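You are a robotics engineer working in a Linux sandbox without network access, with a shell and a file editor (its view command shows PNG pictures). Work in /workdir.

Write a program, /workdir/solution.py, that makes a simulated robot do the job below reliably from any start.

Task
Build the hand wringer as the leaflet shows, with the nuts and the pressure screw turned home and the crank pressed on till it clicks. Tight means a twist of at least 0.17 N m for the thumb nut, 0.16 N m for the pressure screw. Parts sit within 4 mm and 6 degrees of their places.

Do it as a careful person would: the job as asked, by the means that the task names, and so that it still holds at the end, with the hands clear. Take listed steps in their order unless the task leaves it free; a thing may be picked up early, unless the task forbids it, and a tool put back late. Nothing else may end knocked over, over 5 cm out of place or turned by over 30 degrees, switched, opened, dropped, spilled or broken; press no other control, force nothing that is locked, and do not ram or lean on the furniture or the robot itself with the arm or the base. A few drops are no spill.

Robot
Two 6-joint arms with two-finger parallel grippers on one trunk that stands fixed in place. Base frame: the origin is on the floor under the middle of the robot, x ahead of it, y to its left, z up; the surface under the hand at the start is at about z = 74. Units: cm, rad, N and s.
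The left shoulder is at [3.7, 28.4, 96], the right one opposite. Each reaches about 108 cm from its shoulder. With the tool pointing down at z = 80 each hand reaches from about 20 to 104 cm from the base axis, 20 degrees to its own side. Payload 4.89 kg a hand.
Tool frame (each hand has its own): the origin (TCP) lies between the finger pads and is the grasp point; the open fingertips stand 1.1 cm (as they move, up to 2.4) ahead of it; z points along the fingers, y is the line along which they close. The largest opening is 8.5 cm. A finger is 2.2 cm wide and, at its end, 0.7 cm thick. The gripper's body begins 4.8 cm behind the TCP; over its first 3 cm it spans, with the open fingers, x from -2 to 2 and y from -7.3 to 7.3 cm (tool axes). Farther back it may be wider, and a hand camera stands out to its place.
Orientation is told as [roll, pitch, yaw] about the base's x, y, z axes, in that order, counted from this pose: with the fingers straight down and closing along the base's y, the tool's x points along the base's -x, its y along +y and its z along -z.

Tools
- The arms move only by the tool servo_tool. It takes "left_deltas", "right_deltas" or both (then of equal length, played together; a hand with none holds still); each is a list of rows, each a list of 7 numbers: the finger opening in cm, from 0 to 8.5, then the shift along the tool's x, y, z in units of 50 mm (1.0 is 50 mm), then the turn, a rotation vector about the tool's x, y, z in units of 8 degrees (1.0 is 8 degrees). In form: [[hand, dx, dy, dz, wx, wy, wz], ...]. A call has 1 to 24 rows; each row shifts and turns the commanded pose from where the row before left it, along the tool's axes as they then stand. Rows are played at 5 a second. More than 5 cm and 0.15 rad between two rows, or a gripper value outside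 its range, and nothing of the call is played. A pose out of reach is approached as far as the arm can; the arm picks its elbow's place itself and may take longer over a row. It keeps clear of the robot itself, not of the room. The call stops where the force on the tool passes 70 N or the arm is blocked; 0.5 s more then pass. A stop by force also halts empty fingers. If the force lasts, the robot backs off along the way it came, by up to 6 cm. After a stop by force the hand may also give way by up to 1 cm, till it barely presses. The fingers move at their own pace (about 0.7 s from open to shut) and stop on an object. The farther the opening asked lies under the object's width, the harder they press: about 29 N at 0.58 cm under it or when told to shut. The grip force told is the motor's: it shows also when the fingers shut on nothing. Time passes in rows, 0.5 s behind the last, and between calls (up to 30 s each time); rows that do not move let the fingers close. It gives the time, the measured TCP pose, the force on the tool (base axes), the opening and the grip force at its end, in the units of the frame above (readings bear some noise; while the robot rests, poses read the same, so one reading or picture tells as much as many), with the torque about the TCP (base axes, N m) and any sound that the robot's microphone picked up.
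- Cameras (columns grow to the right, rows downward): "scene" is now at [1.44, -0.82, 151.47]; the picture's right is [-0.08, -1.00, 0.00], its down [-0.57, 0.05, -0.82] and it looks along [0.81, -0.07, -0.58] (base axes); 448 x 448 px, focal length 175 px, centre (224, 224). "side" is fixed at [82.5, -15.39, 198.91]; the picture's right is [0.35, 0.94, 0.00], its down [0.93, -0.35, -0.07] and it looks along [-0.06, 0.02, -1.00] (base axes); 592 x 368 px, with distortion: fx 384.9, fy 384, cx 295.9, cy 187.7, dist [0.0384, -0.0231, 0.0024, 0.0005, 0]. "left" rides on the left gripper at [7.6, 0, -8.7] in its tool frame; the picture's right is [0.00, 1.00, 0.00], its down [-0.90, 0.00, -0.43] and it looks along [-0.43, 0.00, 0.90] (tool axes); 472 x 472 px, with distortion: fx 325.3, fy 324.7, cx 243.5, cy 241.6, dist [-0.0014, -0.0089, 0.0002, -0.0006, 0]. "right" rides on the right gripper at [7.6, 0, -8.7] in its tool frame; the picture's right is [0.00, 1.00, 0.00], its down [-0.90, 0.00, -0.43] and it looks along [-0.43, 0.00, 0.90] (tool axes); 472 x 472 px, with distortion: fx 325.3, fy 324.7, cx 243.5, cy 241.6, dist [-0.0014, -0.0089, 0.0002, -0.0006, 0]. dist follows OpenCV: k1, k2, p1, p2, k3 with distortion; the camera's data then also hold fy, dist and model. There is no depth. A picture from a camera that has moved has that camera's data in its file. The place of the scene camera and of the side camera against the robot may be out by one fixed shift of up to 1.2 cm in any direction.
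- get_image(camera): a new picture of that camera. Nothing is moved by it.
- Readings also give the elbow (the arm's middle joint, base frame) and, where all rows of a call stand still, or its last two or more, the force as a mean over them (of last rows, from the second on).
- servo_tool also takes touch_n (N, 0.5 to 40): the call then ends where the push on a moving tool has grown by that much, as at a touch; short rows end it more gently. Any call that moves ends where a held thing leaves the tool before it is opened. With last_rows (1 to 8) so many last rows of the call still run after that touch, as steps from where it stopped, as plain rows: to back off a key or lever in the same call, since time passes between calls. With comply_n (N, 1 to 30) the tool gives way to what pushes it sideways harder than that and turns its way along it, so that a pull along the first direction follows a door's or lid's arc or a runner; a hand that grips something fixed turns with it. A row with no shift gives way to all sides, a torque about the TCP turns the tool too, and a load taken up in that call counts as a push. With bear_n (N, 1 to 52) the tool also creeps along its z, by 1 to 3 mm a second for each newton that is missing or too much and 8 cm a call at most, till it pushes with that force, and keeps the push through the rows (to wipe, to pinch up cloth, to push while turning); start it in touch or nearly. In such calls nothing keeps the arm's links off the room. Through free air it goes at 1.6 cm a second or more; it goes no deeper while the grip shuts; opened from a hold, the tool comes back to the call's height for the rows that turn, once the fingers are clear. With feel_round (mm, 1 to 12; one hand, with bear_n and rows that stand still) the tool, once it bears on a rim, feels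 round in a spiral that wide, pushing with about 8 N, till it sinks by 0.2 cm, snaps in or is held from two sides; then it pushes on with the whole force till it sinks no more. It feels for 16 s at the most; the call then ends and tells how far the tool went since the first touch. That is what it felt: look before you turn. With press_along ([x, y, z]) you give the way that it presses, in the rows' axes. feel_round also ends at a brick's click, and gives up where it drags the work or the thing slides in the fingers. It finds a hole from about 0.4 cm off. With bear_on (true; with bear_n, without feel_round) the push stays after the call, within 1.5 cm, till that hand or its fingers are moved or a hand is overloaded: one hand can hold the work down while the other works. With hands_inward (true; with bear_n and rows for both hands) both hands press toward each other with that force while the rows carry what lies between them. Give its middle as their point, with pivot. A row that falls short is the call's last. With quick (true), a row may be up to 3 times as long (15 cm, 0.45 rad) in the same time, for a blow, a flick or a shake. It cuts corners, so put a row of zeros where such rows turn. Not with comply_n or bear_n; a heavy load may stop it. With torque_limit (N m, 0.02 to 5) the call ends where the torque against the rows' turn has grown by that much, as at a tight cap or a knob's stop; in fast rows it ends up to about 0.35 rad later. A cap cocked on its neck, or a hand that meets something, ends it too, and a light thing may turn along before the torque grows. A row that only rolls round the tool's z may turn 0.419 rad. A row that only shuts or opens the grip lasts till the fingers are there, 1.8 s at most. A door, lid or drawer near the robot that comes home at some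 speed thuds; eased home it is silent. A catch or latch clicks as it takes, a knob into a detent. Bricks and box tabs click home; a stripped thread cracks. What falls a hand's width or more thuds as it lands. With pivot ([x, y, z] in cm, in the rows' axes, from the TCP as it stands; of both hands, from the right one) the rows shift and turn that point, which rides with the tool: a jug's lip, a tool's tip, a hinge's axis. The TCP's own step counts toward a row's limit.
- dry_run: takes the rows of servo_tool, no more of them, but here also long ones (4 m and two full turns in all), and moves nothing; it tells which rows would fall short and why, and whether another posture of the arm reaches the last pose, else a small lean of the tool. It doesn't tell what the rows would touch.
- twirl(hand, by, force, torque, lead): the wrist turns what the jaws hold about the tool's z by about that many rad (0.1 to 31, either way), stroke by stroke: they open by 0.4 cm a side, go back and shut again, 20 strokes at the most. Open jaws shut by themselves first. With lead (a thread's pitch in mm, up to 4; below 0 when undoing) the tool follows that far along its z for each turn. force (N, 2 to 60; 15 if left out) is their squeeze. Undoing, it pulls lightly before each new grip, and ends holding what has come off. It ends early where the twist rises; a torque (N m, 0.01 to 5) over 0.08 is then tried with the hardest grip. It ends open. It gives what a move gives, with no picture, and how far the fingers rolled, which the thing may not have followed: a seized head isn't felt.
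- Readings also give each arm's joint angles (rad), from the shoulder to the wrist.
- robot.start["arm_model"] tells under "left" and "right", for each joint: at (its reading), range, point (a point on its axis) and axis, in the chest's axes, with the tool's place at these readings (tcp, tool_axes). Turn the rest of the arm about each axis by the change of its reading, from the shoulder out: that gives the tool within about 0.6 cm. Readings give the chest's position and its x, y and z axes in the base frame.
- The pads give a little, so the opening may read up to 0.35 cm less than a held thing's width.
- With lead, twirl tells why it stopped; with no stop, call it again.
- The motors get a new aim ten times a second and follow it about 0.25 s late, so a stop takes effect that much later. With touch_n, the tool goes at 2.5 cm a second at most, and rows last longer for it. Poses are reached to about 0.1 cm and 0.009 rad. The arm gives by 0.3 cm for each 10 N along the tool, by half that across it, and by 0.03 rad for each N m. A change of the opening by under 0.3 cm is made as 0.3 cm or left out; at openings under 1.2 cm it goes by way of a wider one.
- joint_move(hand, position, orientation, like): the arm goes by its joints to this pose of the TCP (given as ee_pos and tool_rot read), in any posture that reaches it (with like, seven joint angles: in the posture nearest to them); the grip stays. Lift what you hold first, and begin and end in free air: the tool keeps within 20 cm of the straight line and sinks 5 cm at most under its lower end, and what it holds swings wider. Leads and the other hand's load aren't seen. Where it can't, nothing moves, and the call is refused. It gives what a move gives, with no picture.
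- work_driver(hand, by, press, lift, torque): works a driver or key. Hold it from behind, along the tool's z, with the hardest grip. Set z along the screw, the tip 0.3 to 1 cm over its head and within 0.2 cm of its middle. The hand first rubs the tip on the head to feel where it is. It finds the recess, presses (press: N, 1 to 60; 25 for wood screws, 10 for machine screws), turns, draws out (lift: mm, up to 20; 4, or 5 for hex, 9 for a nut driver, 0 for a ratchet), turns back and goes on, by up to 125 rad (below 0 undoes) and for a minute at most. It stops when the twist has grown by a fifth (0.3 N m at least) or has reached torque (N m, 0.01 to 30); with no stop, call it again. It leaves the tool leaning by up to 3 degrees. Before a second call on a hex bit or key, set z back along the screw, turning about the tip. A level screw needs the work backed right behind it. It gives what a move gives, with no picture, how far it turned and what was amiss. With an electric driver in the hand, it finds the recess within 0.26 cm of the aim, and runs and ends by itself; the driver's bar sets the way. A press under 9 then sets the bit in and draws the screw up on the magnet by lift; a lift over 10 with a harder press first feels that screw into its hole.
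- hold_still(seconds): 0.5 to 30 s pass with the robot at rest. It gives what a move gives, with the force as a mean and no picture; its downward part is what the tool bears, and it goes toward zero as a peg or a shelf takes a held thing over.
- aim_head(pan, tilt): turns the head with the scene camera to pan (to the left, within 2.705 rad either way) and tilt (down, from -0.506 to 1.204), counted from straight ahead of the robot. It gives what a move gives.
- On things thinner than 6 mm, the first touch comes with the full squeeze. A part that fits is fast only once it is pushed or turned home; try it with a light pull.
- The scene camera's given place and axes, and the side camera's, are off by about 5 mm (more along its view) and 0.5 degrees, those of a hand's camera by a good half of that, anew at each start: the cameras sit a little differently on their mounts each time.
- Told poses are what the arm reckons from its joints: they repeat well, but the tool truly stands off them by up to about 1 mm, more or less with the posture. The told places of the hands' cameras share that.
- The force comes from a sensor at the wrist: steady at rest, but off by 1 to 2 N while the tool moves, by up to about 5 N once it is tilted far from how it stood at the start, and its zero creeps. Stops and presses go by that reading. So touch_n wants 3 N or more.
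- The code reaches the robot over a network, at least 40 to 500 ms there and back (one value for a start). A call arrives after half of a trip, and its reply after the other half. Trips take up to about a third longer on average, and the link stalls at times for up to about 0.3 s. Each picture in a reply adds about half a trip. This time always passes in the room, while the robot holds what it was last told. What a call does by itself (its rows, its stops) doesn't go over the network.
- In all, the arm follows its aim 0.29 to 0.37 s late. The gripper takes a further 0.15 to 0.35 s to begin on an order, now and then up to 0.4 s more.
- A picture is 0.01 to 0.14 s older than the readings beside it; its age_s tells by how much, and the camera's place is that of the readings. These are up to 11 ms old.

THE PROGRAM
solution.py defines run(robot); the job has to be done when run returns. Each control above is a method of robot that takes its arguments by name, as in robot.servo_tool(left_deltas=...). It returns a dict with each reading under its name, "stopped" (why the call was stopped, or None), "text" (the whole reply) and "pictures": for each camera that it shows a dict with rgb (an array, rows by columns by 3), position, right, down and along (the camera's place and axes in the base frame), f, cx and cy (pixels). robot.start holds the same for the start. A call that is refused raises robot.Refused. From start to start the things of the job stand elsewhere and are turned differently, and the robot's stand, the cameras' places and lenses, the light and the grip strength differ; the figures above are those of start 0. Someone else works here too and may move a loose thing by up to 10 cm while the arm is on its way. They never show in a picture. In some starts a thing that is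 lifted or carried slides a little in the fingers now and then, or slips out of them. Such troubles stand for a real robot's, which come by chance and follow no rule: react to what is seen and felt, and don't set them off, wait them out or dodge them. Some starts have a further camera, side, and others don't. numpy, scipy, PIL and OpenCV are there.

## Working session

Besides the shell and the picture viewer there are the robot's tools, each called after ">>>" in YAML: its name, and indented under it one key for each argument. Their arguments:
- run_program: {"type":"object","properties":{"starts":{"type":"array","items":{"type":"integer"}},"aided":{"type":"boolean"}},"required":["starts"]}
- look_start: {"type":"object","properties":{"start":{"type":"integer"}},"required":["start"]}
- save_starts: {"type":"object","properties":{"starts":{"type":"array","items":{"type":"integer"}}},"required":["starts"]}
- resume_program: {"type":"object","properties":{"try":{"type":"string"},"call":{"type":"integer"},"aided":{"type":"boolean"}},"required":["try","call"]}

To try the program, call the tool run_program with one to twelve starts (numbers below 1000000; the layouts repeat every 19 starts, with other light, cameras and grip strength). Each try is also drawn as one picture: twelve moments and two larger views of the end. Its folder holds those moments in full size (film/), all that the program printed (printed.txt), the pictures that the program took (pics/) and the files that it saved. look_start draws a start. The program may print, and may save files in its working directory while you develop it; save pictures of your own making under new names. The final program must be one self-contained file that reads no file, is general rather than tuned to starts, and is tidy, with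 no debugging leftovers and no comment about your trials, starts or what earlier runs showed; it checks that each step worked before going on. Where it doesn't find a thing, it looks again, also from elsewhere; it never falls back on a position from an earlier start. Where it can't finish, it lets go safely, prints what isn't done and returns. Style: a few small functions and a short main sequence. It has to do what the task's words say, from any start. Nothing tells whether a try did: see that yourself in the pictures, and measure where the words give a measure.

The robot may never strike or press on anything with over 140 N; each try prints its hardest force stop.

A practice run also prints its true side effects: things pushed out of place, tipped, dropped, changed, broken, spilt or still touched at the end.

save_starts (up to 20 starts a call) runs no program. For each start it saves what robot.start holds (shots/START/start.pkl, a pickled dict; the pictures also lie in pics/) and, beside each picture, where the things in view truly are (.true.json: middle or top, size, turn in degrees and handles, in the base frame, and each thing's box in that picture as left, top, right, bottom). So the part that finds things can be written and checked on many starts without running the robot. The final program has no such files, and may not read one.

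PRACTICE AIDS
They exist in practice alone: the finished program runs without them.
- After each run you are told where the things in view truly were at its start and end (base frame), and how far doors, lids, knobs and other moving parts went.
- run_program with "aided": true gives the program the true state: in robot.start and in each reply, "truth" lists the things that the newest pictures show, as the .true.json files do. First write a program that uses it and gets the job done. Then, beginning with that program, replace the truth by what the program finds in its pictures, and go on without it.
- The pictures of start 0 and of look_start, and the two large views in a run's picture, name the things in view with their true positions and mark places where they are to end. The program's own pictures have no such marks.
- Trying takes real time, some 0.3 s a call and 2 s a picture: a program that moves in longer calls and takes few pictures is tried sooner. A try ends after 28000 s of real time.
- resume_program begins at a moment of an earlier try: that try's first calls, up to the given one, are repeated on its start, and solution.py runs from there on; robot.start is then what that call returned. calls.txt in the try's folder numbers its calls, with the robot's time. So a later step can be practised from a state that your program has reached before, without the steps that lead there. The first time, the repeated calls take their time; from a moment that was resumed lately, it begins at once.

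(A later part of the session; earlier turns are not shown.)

```bash
cd /workdir && sed -n 1,560p solution.py
```

```text
import contextlib
import functools
import itertools

import cv2
import numpy as np
from scipy.spatial import ConvexHull
from scipy.spatial.transform import Rotation

X, Y, Z = np.eye(3)
PI = np.pi


# ---------------------------------------------------------------- poses (4 x 4 matrices, cm and rad)

def pose(place=(0, 0, 0), turn=(0, 0, 0)):
    """The pose with this place and this rotation vector."""
    T = np.eye(4)
    T[:3, :3] = cv2.Rodrigues(np.array(turn, float))[0]
    T[:3, 3] = place
    return T


def shift(x=0.0, y=0.0, z=0.0):
    return pose((x, y, z))


def spin(axis, angle):
    return pose(turn=angle * axis)


def inv(T):
    out = np.eye(4)
    out[:3, :3] = T[:3, :3].T
    out[:3, 3] = -T[:3, :3].T @ T[:3, 3]
    return out


def apply(T, points):
    return np.asarray(points, float) @ T[:3, :3].T + T[:3, 3]


def turn_of(T):
    return Rotation.from_matrix(T[:3, :3]).as_rotvec()


def yaw_of(T):
    return np.arctan2(T[1, 0], T[0, 0])


def wrap(angle, period=2 * PI):
    return (angle + period / 2) % period - period / 2


def unit(v):
    return v / np.maximum(np.linalg.norm(v, axis=-1, keepdims=True), 1e-12)


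def gap(A, B):
    """The distance and the angle between two poses."""
    return np.linalg.norm(A[:3, 3] - B[:3, 3]), np.linalg.norm(turn_of(inv(A) @ B))


# ---------------------------------------------------------------- shapes

def box(xs, ys, zs):
    return np.array(list(itertools.product(xs, ys, zs)), float)


def prism(axis, span, outline):
    """An outline in the two other axes, drawn out along an axis (0, 1 or 2)."""
    return np.array([np.insert(np.array(p, float), axis, s) for s in span for p in outline])


def lathe(axis, profile, centre=(0, 0), sides=24):
    """A round piece about an axis from (radius, height) pairs."""
    a = np.arange(sides) * 2 * PI / sides
    circle = np.c_[np.cos(a), np.sin(a)]
    return np.vstack([prism(axis, [h], r * circle + centre) for r, h in profile])


def mirrored(pieces, *axes):
    for axis in axes:
        pieces = pieces + [p * (1 - 2 * np.eye(3)[axis]) for p in pieces]
    return pieces


class Shape:
    """A rigid thing: convex pieces, flat rings drawn on them (holes, rims) and points along all edges.

    An edge is sharp where the cosine between its faces is under `crease`; the others show only in outline.
    On a `shiny` thing the faces that mirror the table hardly stand out from it.
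    """

    def __init__(self, pieces, rings=(), step=0.25, crease=0.9, shiny=False):
        self.corners, self.shiny = np.vstack(list(pieces) + list(rings)), shiny
        self.low, self.high = self.corners.min(0), self.corners.max(0)
        self.centre = (self.low + self.high) / 2
        self.radius = np.linalg.norm(self.corners - self.centre, axis=1).max()
        self.planes, edges, first = [], [], 0
        for piece in pieces:
            hull = ConvexHull(piece)
            self.planes.append(np.unique(hull.equations.round(5), axis=0))
            for f, g in ((f, g) for f, near in enumerate(hull.neighbors) for g in near if f < g):
                n, m = hull.equations[[f, g], :3]
                if n @ m < 0.9995:
                    edges.append((*(np.intersect1d(*hull.simplices[[f, g]]) + first), n, m, n @ m < crease, False))
            first += len(piece)
        for ring in rings:
            n = unit(np.cross(ring[1] - ring[0], ring[2] - ring[0]))
            edges += [(first + k, first + (k + 1) % len(ring), n, -n, True, True) for k in range(len(ring))]
            first += len(ring)
        self.all_planes, self.firsts = np.vstack(self.planes), np.cumsum([0, *map(len, self.planes[:-1])])
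        self.sample_edges(*map(np.array, zip(*edges)), step)
        inner = np.random.default_rng(0).uniform(self.low, self.high, (1000, 3))
        self.inner = inner[self.depth(inner) > 0.05][:60]
        probes = np.vstack([self.corners, self.points, self.inner[:20]])
        self.probes = probes[np.unique(np.round(probes / 0.5), axis=0, return_index=True)[1]]

    def sample_edges(self, i, j, n, m, sharp, drawn, step):
        run = self.corners[j] - self.corners[i]
        length = np.linalg.norm(run, axis=1)
        count = np.ceil(length / step).astype(int)
        e = np.repeat(np.arange(len(i)), count)
        t = np.concatenate([(np.arange(c) + 0.5) / c for c in count])
        points, along = self.corners[i[e]] + t[:, None] * run[e], unit(run)[e]
        side = np.cross(along, n[e])
        angles = np.arange(16) * PI / 8 + 0.1
        filled = sum(self.depth(points + 0.02 * (np.cos(a) * n[e] + np.sin(a) * side)) > 0 for a in angles)
        own = np.arccos(np.clip(np.sum(n[e] * m[e], 1), -1, 1)) < 0.46
        keep = drawn[e] | ((filled < 15) & (own | ~np.isin(filled, (8, 9))))
        e = e[keep]
        self.points, self.along, self.faces = points[keep], along[keep], np.array([n[e], m[e]])
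        self.sharp, self.drawn, self.length = sharp[e], drawn[e], (length / count)[e]

    def resting(self, turn):
        """The pose of the shape, turned by a rotation vector, as it lies on the plane z = 0 over the origin."""
        T = pose(turn=turn)
        return shift(*-apply(T, self.centre)[:2], -apply(T, self.corners)[:, 2].min()) @ T

    def depth(self, points):
        """How far points lie inside (below zero: about how far outside)."""
        outside = self.all_planes[:, :3] @ points.T + self.all_planes[:, 3:]
        return -np.maximum.reduceat(outside, self.firsts).min(0)

    def distance(self, points, within):
        """About how far the nearest of the points is from the shape, if that is less than `within`."""
        near = np.all((points > self.low - within) & (points < self.high + within), axis=1)
        return min(within, -self.depth(points[near]).max()) if near.any() else within

    def hit(self, eye, rays, slack=0.0):
        """How far rays from the eye go till they meet the shape, and the normals of the faces that they meet."""
        lengths, normals = np.full(len(rays), np.inf), np.zeros_like(rays)
        for p in self.planes:
            slope = rays @ p[:, :3].T
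            t = -(p[:, :3] @ eye + p[:, 3] + slack) / np.where(np.abs(slope) < 1e-9, 1e-9, slope)
            entries, leave = np.where(slope < 0, t, 0), np.where(slope >= 0, t, 1e9).min(1)
            first = entries.max(1) < np.minimum(leave, lengths)
            lengths[first], normals[first] = entries[first].max(1), p[entries[first].argmax(1), :3]
        return lengths, normals

    def hides(self, eye, points, slack=0.04):
        """Which points are hidden from the eye by this shape (all in its own axes)."""
        rays = points - eye
        reach = np.linalg.norm(rays, axis=1)
        rays = rays / reach[:, None]
        hidden = np.zeros(len(points), bool)
        near = np.flatnonzero(np.linalg.norm(np.cross(rays, self.centre - eye), axis=1) < self.radius)
        if len(near):
            hidden[near] = self.hit(eye, rays[near], slack)[0] < reach[near]
        return hidden

    def facing(self, eye):
        """The edge points that would show from the eye if nothing stood in the way."""
        a, b = np.sum(self.faces * (eye - self.points), axis=2) > 0
        return np.flatnonzero((a != b) | (self.sharp & a))


def clearance(these, those, within=3.0):
    """The least distance between two lists of (shape, pose), if that is less than `within`."""
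    for (a, A), (b, B) in itertools.product(these, those):
        between = inv(B) @ A
        if np.linalg.norm(apply(between, a.centre) - b.centre) < a.radius + b.radius + within:
            within = b.distance(apply(between, a.probes), within)
            within = a.distance(apply(inv(between), b.probes), within)
    return within


# ---------------------------------------------------------------- the shapes of the parts and of the hand
# A part's axes are the frame's once it is fitted: x toward the crank, y to the back, z up.

def ring(axis, radius, height, centre=(0, 0)):
    return lathe(axis, [(radius, height)], centre)


def frame_shape():
    post = np.vstack([box((10.2, 12.2), (1.55, 3.35), (1.45, 18.78)), box((10.4, 12.0), (1.75, 3.15), (19.18,))])
    stud = lathe(2, [(0.29, 19.18), (0.29, 21.8)], (11.2, 2.45), 12)
    bracket = prism(0, (10.6, 11.8), [(3.35, 8.25), (8.3, 8.25), (8.3, 7.47), (3.35, 4.2)])
    gusset = prism(0, (10.6, 11.8), [(3.35, 1.45), (6.57, 1.45), (3.35, 6.9)])
    pin = lathe(2, [(0.33, 8.25), (0.33, 9.46)], (11.2, 6.2), 12)
    sill = box((10.2, 12.2), (-1.55, 1.55), (1.45, 6.9))
    side_rib = prism(0, (-6.05, 6.05), [(2.9, 1.45), (3.29, 1.45), (3.29, 2.07)])
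    end_rib = prism(1, (-1.78, 1.78), [(8.6, 1.45), (9.24, 1.45), (9.24, 2.07)])
    base = [box((-13.5, 13.5), (-7, 7), (0.42, 1.45)), box((-8, 8), (-2, 2), (0, 0.42))]
    return Shape(base + mirrored([post, stud, bracket, gusset, pin], 0, 1)
                 + mirrored([sill, end_rib], 0) + mirrored([side_rib], 1))


def bearing_shape(height, groove_over, groove_under):
    low, high = 0.6 * groove_under, height - 0.6 * groove_over
    cheek = [(1.5, 0), (1.5, height), (0.63 + 0.3 * groove_over, height), (0.63, high + 0.17 * groove_over),
             (0.63, low - 0.2 * groove_under), (0.63 + 0.3 * groove_under, 0)]
    return Shape([box((-1.46, 1.46), (-0.63, 0.63), (low, high))] + mirrored([prism(0, (-1.46, 1.46), cheek)], 1)
                 + mirrored([box((1.05, 1.46), (1.5, 2.1), (0, height))], 0, 1), step=0.15)


def pan_shape():
    def rim(a, b, r, z):
        turns = [(k * PI / 2 + t, k) for k in range(4) for t in np.linspace(0, PI / 2, 5)]
        return np.array([((a - r) * (1, -1, -1, 1)[k] + r * np.cos(t), (b - r) * (1, 1, -1, -1)[k] + r * np.sin(t), z)
                         for t, k in turns])
    return Shape([np.vstack([rim(8.5, 2.8, 0.55, 1.8), rim(8.38, 2.69, 0.55, 0)])], [rim(8.22, 2.52, 0.35, 1.8)])


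def roller_shape(crank_end):
    return Shape([lathe(0, [(1.75, -8), (1.9, -7.85), (1.9, 7.85), (1.75, 8)]), lathe(0, [(0.83, -9.6), (0.83, 9.6)]),
                  lathe(0, [(0.55, -13.1), (0.55, crank_end)])])


def leaflet_shape():
    card = prism(0, (-21.1, 21.1), [(-9.4, 0), (-7.4, 0), (6.0, 27.5)])
    return Shape([card, box((-21.1, 21.1), (-9.3, 9.6), (0, 0.1))], step=0.5)


def cradle_shape():
    saddle = [box((5.0, 6.6), ys, (0, top)) for ys, top in (((0, 6.3), 0.77), ((0, 1.4), 2.7), ((5.2, 6.3), 2.7))]
    return Shape(mirrored(mirrored(saddle, 0) + [box((-7.2, 7.2), (2.35, 3.15), (0, 0.7))], 1), step=0.5)


def spring_shape():
    back = [(0, 2.6), (2.2, 2.6), (5.0, 2.27), (7.46, 1.68), (9.6, 1.0), (13.13, 1.0)]
    leaf = [prism(1, (-1.3, 1.3), [a, b, (b[0], b[1] - 0.48), (a[0], a[1] - 0.48)]) for a, b in zip(back, back[1:])]
    hook = prism(1, (-1.3, 1.3), [(13.13, 1.0), (13.38, 0.7), (13.38, 0), (13.15, 0), (13.1, 0.52)])
    return Shape(mirrored(leaf + [hook], 0) + [lathe(2, [(0.3, 2.6), (0.3, 3.2)], sides=12)])


def bridge_shape():
    arm = prism(1, (-1.4, 1.4), [(0, 0), (0, 1.85), (9.8, 1.2), (9.8, 0)])
    return Shape(mirrored([box((9.8, 12.6), (-3.6, 3.6), (0, 1.2)), arm], 0) + [lathe(2, [(1.8, 0), (1.8, 2.0)])],
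                 mirrored([ring(2, 0.44, 1.2, (11.2, 2.45))], 0, 1) + [ring(2, 0.69, 2.0)])


def board_shape():
    return Shape([box((-12.4, 12.4), (-2.2, 2.2), (0, 1.1))], mirrored([ring(2, 0.57, 1.1, (11.2, 0))], 0))


def nut_shape():
    return Shape([lathe(2, [(1.22, 0.4), (1.22, 1.5)]), lathe(2, [(0.97, 0), (0.97, 0.4)])],
                 [ring(2, 0.3, 1.5), ring(2, 0.36, 0)], 0.15, shiny=True)


def screw_shape():
    bar = np.vstack([box((-x, x), (-y, y), (5.22 - z, 5.22 + z))
                     for x, y, z in ((2.53, 0.23, 0.52), (2.3, 0.46, 0.52), (2.3, 0.23, 0.75))])
    return Shape([bar, lathe(2, [(0.88, 4.02), (0.88, 5.78)]),
                  lathe(2, [(0.3, 0), (0.46, 0.3), (0.46, 4.02)], sides=16)], step=0.15, crease=0.4)


def crank_shape():
    handle = lathe(0, [(0.85, 0.5), (1.09, 1.45), (1.09, 4.65), (0.64, 5.5)], (0, -6))
    return Shape([lathe(0, [(1.05, -1.7), (1.05, 0.5)]), box((-0.5, 0.5), (-0.6, 0.6), (-6, 0)),
                  lathe(0, [(0.89, -0.5), (0.89, 0.5)], (0, -6)), handle], [ring(0, 0.77, -1.7)], 0.15)


def knuckle(opening):
    """The y and z of a finger's knuckle in the tool's axes."""
    out = opening / 2 - 0.57
    return 1.32 + out, np.sqrt(5.749 ** 2 - out ** 2) - 7.75


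def fingertip(opening):
    """How far the fingertips stand ahead of the TCP."""
    return knuckle(opening)[1] + 4.45


@functools.lru_cache(maxsize=None)
def hand_shape(opening, camera=True):
    y, z = knuckle(opening)
    pad = box((-1.1, 1.1), (opening / 2, opening / 2 + 0.8), (z + 0.7, z + 4.45))
    finger = prism(0, (-1.35, 1.35), [(y - 0.6, z - 0.5), (y - 0.55, z + 0.7), (y, z + 3.2), (y + 0.55, z + 3.0),
                                      (y + 2.4, z - 0.3), (y + 2.3, z - 1.2)])
    links = prism(0, (-1.95, 1.95), [(0.7, -7.8), (y - 0.6, z + 0.2), (y, z + 0.6), (y + 0.6, z + 0.2),
                                     (y + 2.4, z - 0.6), (6.8, -6.4), (6.8, -9.2), (3, -9.2)])
    body = [box((-3, 3), (-3.9, 3.9), (-9, -6.4)), lathe(2, [(5.7, -14.5), (5.7, -8.2)], sides=12),
            lathe(2, [(4.3, -20), (4.3, -14.5)], sides=8)]
    return Shape(mirrored([pad, finger, links], 1) + body + camera * [box((3, 9.6), (-2.2, 2.2), (-12.5, -7.7))],
                 step=0.5)


def pads_shape(opening):
    """Just those edges of the two pads that the hand's camera sees sharply."""
    y, z = opening / 2, knuckle(opening)[1] + 0.7
    pads = Shape(mirrored([box((-1.1, 1.1), (y + 0.15, y + 0.66), (z, z + 3.41)),
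                           box((-1.1, 1.1), (y, y + 0.15), (z, z + 3.76))], 1), step=0.1)
    side, ahead = np.abs(pads.points[:, 1]) - y, pads.points[:, 2] - z
    strip = (side > 0.14) & (pads.points[:, 0] > 1.09) & (ahead < 3.42)
    far_edge = (side < 0.01) & (pads.points[:, 0] < -1.09) & (ahead > 0.1) & (ahead < 3.1)
    tip = (side < 0.01) & (np.abs(pads.points[:, 0]) < 0.55) & (ahead > 3.7)
    pads.length = pads.length * (strip | far_edge | tip)
    return pads


UPRIGHT, ON_SIDE, ON_END, OVERTURNED = 0 * X, PI / 2 * X, PI / 2 * Y, PI * X


class Kind:
    """A kind of thing.

    `colour` is how it looks on a table top of the colour WOOD. `rests` are the ways it may lie; it is laid out in
    one of the first `usual` of them, raised by `lift`. `pinches` are the ways to hold it, the best first, each as a
    point, the line along which the pads close, and the width there. `alike` are the turns after which it fits its
    seat as before.
    """

    def __init__(self, name, shape, count, colour, pinches=(), alike=(), rests=(UPRIGHT,), usual=1, lift=0.0):
        self.name, self.shape, self.count, self.colour = name, shape, count, colour
        self.pinches, self.alike, self.rests = pinches, alike, [shape.resting(turn) for turn in rests]
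        self.usual_rests = [shift(z=lift) @ rest for rest in self.rests[:usual]]


def turns(axis, count):
    return [spin(axis, 2 * PI * k / count) for k in range(count)]


def pinches(points, axis, width):
    return [(np.array(point, float), axis, width) for point in points]


def along(xs, z, width):
    return pinches([(x, 0, z) for x in xs], Y, width)


def all_round(z, width):
    return [(z * Z, turn[:3, 0], width) for turn in turns(Z, 12)[:6]]


def bearing(name, colour, height, grooves, grip_at):
    return Kind(name, bearing_shape(height, *grooves), 2, colour,
                pinches([(0, 0, grip_at)], X, 2.92) + pinches([(0, 0, height / 2)], Y, 4.2), HALF_TURNS,
                (UPRIGHT, ON_SIDE, ON_END, OVERTURNED)[:4 - all(grooves)])


WOOD, BASE_TOP = (225, 170, 110), 1.45
HALF_TURNS, ANY_TURN, ROLLS = turns(Z, 2), turns(Z, 12), [spin(X, 0.2 * k) for k in range(-3, 4)]
ANY_WAY, BAR_DOWN = (UPRIGHT, ON_SIDE, OVERTURNED), (spin(Z, 0.17), spin(Z, -0.17))
FRAME = Kind("frame", frame_shape(), 1, (74, 97, 75), pinches(box((-11.2, 11.2), (-6.4, 6.4), (7.5,)), X, 1.2))
TABLE_TOP = Shape([box((-36, 36), (-66, 66), (-3, 0))], step=1.0)
WALL_SHELF = Shape([box((20, 40), (-110, -14), (59, 90))], step=5.0)
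LEAFLET = Kind("leaflet", leaflet_shape(), 1, (196, 177, 151))
STAND = Kind("screw stand", Shape([lathe(2, [(2.4, 0), (2.4, 2.38)])], [ring(2, 0.61, 2.38)]), 1, (193, 142, 91))
CRADLE = Kind("roller cradle", cradle_shape(), 1, WOOD)
PAN = Kind("drip pan", pan_shape(), 1, (231, 214, 191), along((0, -2, 2, -6, 6), 1.65, 5.55), HALF_TURNS, ANY_WAY)
BRONZE = bearing("bronze bearing", (185, 134, 48), 1.8, (True, False), 1.2)
MIDDLE = bearing("middle bearing", (219, 173, 118), 3.8, (True, True), 2.8)
TOP = bearing("top bearing", (90, 80, 72), 2.2, (False, True), 1.8)
DRIVE_ROLLER = Kind("drive roller", roller_shape(15.6), 1, (171, 161, 150), along((0.3, -0.7, 1.3), -0.3, 3.8), ROLLS,
                    lift=0.77)
TOP_ROLLER = Kind("top roller", roller_shape(13.1), 1, (245, 224, 190), along((0, -1, 1), -0.3, 3.8),
                  [a @ b for a in HALF_TURNS for b in ROLLS], lift=0.77)
SPRING = Kind("leaf spring", spring_shape(), 1, (74, 68, 67),
              along((0, -1.7, 1.7, -3.4, 3.4), 2.0, 2.6) + pinches([(-1.6, 0, 2.36), (1.6, 0, 2.36)], Z, 0.48),
              HALF_TURNS, ANY_WAY)
CUP = Kind("thrust cup", Shape([lathe(2, [(1.19, 0), (1.19, 1.38)])], [ring(2, 0.58, 0)], 0.15), 1, (198, 150, 60),
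           all_round(1.05, 2.38), ANY_TURN, ANY_WAY)
BRIDGE = Kind("bridge", bridge_shape(), 1, (102, 130, 102), along((0,), 1.1, 3.6) + along((-3.2, 3.2), 1.0, 2.8),
              HALF_TURNS, ANY_WAY)
NUT = Kind("thumb nut", nut_shape(), 4, (209, 191, 175), all_round(1.1, 2.44), ANY_TURN, ANY_WAY)
SCREW = Kind("pressure screw", screw_shape(), 1, (82, 72, 64),
             [(z * Z, roll[:3, 0], 0.9) for z in (2.6, 2.0) for roll in BAR_DOWN] + pinches([(0, 0, 5.4)], Y, 1.76)
             + pinches([(-2.1, 0, 5.21), (2.1, 0, 5.21)], Z, 1.48), ANY_TURN,
             [turn_of(pose(turn=ON_SIDE) @ roll) for roll in BAR_DOWN] + [UPRIGHT], 3)
BOARD = Kind("feed board", board_shape(), 2, (252, 212, 156), along((0, -3, 3, -9, 9), 0.95, 4.4), HALF_TURNS)
CRANK = Kind("crank", crank_shape(), 1, (164, 146, 100),
             pinches([(0, 0, -3.3), (0, 0, -2.6)], X, 1.0) + pinches([(2.6, 0, -6)], Z, 2.18),
             [spin(X, 0.2 * k) for k in range(-8, 9)], (ON_SIDE, -ON_SIDE, 0.2 * Y - ON_END), 2)
CRANK_HANDLE = np.array([3.6, 0, -6]), Y, 2.18
WORK_ROOM = Shape([box((-15, 25), (-9.5, 9.5), (1.2, 20))], step=1.0)
BRASS = BRONZE, CUP
PARTS = [PAN, BRONZE, DRIVE_ROLLER, MIDDLE, TOP_ROLLER, TOP, SPRING, CUP, BRIDGE, NUT, SCREW, BOARD, CRANK]


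# ---------------------------------------------------------------- pictures and edge fitting

def camera_pose(picture):
    T = shift(*picture["position"])
    T[:3, :3] = Rotation.from_matrix(np.array([picture[k] for k in ("right", "down", "along")]).T).as_matrix()
    return T


class View:
    """A picture, the pose of its camera, and the shapes of the hand that took it."""

    def __init__(self, picture, camera, blockers=()):
        self.rgb = np.ascontiguousarray(picture["rgb"], np.uint8)
        self.focal = np.array([picture["f"], picture.get("fy", picture["f"])])
        self.middle = np.array([picture["cx"], picture["cy"]])
        self.dist = np.array(picture.get("dist", np.zeros(5)), float)
        self.pose, self.blockers = camera, list(blockers)

    def project(self, points):
        k1, k2, p1, p2, k3 = self.dist
        points = apply(inv(self.pose), points)
        depth = np.maximum(points[..., 2], 1e-3)
        x, y = np.clip(points[..., 0] / depth, -2, 2), np.clip(points[..., 1] / depth, -2, 2)
        r = x * x + y * y
        u = x * k + 2 * p1 * x * y + p2 * (r + 2 * x * x)
        v = y * k + 2 * p2 * x * y + p1 * (r + 2 * y * y)
        return np.stack([u, v], -1) * self.focal + self.middle

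    def holds(self, uv, border=4):
        return np.all((uv > border) & (uv < np.array(self.rgb.shape[1::-1]) - 1 - border), axis=-1)

    def clear(self, points, others=()):
        """Which points are in the picture and hidden neither by the hand nor by the others."""
        free = self.holds(self.project(points))
        for things, slack in ((self.blockers, -0.05), (others, 0.04)):
            for shape, T in things:
                back = inv(T)
                free[free] = ~shape.hides(apply(back, self.pose[:3, 3]), apply(back, points[free]), slack)
        return free

    def edges(self, shape, T, others=()):
        """The indices of the shape's edge points that show in this picture."""
        front = shape.facing(apply(inv(T), self.pose[:3, 3]))
        return front[self.clear(apply(T, shape.points[front]), [(shape, T), *others])]

    @functools.lru_cache(maxsize=8)
    def slopes(self):
        smooth = cv2.GaussianBlur(np.float32(self.rgb), (0, 0), 0.6)
        return [cv2.Scharr(smooth, -1, *d) / 32 for d in ((1, 0), (0, 1))]

    def profiles(self, uv, normals, steps):
        """At steps along each normal: the colour slope across the edge, and how clear an edge that is (0 to 1)."""
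        places = (uv[:, None] + steps[:, None] * normals[:, None]).astype(np.float32)
        gx, gy = (cv2.remap(g, places, None, cv2.INTER_CUBIC) for g in self.slopes())
        nx, ny = normals[:, 0, None, None], normals[:, 1, None, None]
        across = np.linalg.norm(gx * nx + gy * ny, axis=2)
        clearness = np.clip(across - np.linalg.norm(gy * nx - gx * ny, axis=2) - 1.2, 0, None)
        return across, clearness / (clearness + 6)


DULL = 0.3


class Outline:
    """The edges of a shape as one picture should show them."""

    def __init__(self, view, shape, T, seen):
        self.view, self.points = view, apply(T, shape.points[seen])
        self.uv = view.project(self.points)
        run = (view.project(self.points + 0.01 * shape.along[seen] @ T[:3, :3].T) - self.uv) / 0.01
        self.normals, self.lengthwise = unit(run[:, ::-1] * (1, -1)), np.abs(shape.along[seen, 0]) > 0.8
        self.weights = np.minimum(np.linalg.norm(run, axis=1) * shape.length[seen], 6) / 6
        if shape.shiny:
            rays, faces = unit(self.points - view.pose[:3, 3]), shape.faces[:, seen] @ T[:3, :3].T
            slant = np.sum(faces * rays, axis=2)
            self.weights *= np.where(np.any((slant < 0) & (rays[:, 2] > 2 * slant * faces[..., 2]), axis=0), 1, DULL)

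    def levers(self, axes):
        """How far each edge moves in the picture per shift and turn of the shape in these axes."""
        moves = [(self.view.project(self.points + 0.01 * a) - self.uv) / 0.01 for a in axes[:3, :3].T]
        slide = np.stack([np.sum(m * self.normals, 1) for m in moves], 1)
        return np.hstack([slide, np.cross(apply(inv(axes), self.points), slide)])

    def ridges(self, reach):
        """Steps along the normals, the clearness of the edges that peak there, and their exact offsets."""
        steps = np.arange(-reach - 0.5, reach + 0.6, 0.5)
        across, clearness = self.view.profiles(self.uv, self.normals, steps)
        left, mid, right = across[:, :-2], across[:, 1:-1], across[:, 2:]
        fine = np.clip(0.25 * (right - left) / np.maximum(2 * mid - left - right, 1e-6), -0.25, 0.25)
        return clearness[:, 1:-1] * ((mid >= left) & (mid > right)), steps[1:-1] + fine

    def nearest(self, reach):
        """For each point the offset of the likeliest true edge, and that edge's clearness."""
        clearness, offsets = self.ridges(reach)
        best = np.arange(len(offsets)), np.argmax(clearness * np.exp(-0.5 * (offsets / reach) ** 2), axis=1)
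        return offsets[best], clearness[best]


SAMPLES = np.random.default_rng(0).normal(size=(3000, 6))


def rough_steps(outlines, axes, spread, count):
    """The few shifts and turns within the spread that lay the outlines best onto edges."""
    levers = np.vstack([o.levers(axes) for o in outlines])
    weights = np.concatenate([o.weights for o in outlines])
    swing = np.sqrt(np.average(np.square(levers) @ np.square(spread), weights=weights))
    reach = int(np.clip(3 * swing, 4, 40))
    ridges = np.vstack([o.ridges(reach)[0] for o in outlines]).astype(np.float32)
    some = slice(None, None, 1 + len(weights) // 400)
    levers, weights, ridges = levers[some], weights[some] / weights[some].sum(), ridges[some]

    def merits(steps, blur):
        soft = cv2.GaussianBlur(cv2.dilate(ridges, np.ones((1, 1 + 2 * int(blur)))), (0, 1), blur, sigmaY=0.01)
        at = np.clip(np.round(2 * (steps @ levers.T + reach)).astype(int), 0, soft.shape[1] - 1)
        return soft[np.arange(len(soft)), at] @ weights * np.exp(-0.01 * np.sum(np.square(steps / spread), 1))

    steps = 1.2 * SAMPLES * spread
    steps = steps[np.argsort(-merits(steps, max(2.0, 0.4 * swing)))[:4 * count]]
    for scale in 0.3, 0.15, 0.07:
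        tries = steps[:, None] + scale * SAMPLES[:150] * spread
        found = merits(tries.reshape(-1, 6), max(1.5, scale * swing)).reshape(len(steps), -1)
        steps = tries[np.arange(len(steps)), found.argmax(1)]
    chosen = []
    for step in steps[np.argsort(-found.max(1))]:
        if all(np.sqrt(np.square(levers @ (step - other)) @ weights) > 1.2 for other in chosen):
            chosen.append(step)
    return chosen[:count]


class Fit:
    """Moves a shape till its edges lie on those in the pictures.

    `sights` are (view, shape) pairs, `T` is where the shape should be, and `spread` tells how far it may be
    from there, as a shift and a turn in `axes`. Gives `pose`, `evidence` (edge length), `score` (0 to 1) and
    `end_score`, which leaves out the edges that would fit just as well with the thing shifted along its length.
    """

    def __init__(self, sights, T, axes, spread, others=(), tries=3):
        self.start, self.axes, self.spread, self.others = T, axes, np.maximum(spread, 1e-5), others
        self.pose, self.score, self.end_score, self.evidence, self.step = T, 0.0, 0.0, 0.0, np.zeros(6)
        self.sights = self.in_sight(sights, T)
        if not self.sights:
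            return
        steps = rough_steps(self.outlines(self.step), axes, self.spread, tries)
        self.step = max((self.refine(step, (2.5, 2, 1.5)) for step in steps), key=self.merit)
        self.sights = self.in_sight(sights, self.moved(self.step))
        if self.sights:
            self.step = self.refine(self.step, (2, 1.5, 1.5))
            self.pose = self.moved(self.step)
            outlines = self.outlines(self.step)
            (self.score, self.evidence), (share, length) = agreement(outlines), agreement(outlines, 0)
            self.end_score = share if length > 6 else self.score

    def in_sight(self, sights, T):
        seen = [(view, shape, view.edges(shape, T, self.others)) for view, shape in sights]
        return [(view, shape, edges) for view, shape, edges in seen if np.count_nonzero(shape.length[edges]) >= 12]

    def moved(self, step):
        return self.axes @ pose(step[:3], step[3:]) @ inv(self.axes) @ self.start

    def outlines(self, step):
        return [Outline(view, shape, self.moved(step), seen) for view, shape, seen in self.sights]

    def merit(self, step):
        return agreement(self.outlines(step))[0] * np.exp(-0.01 * np.sum(np.square(step / self.spread)))

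    def refine(self, step, reaches):
```

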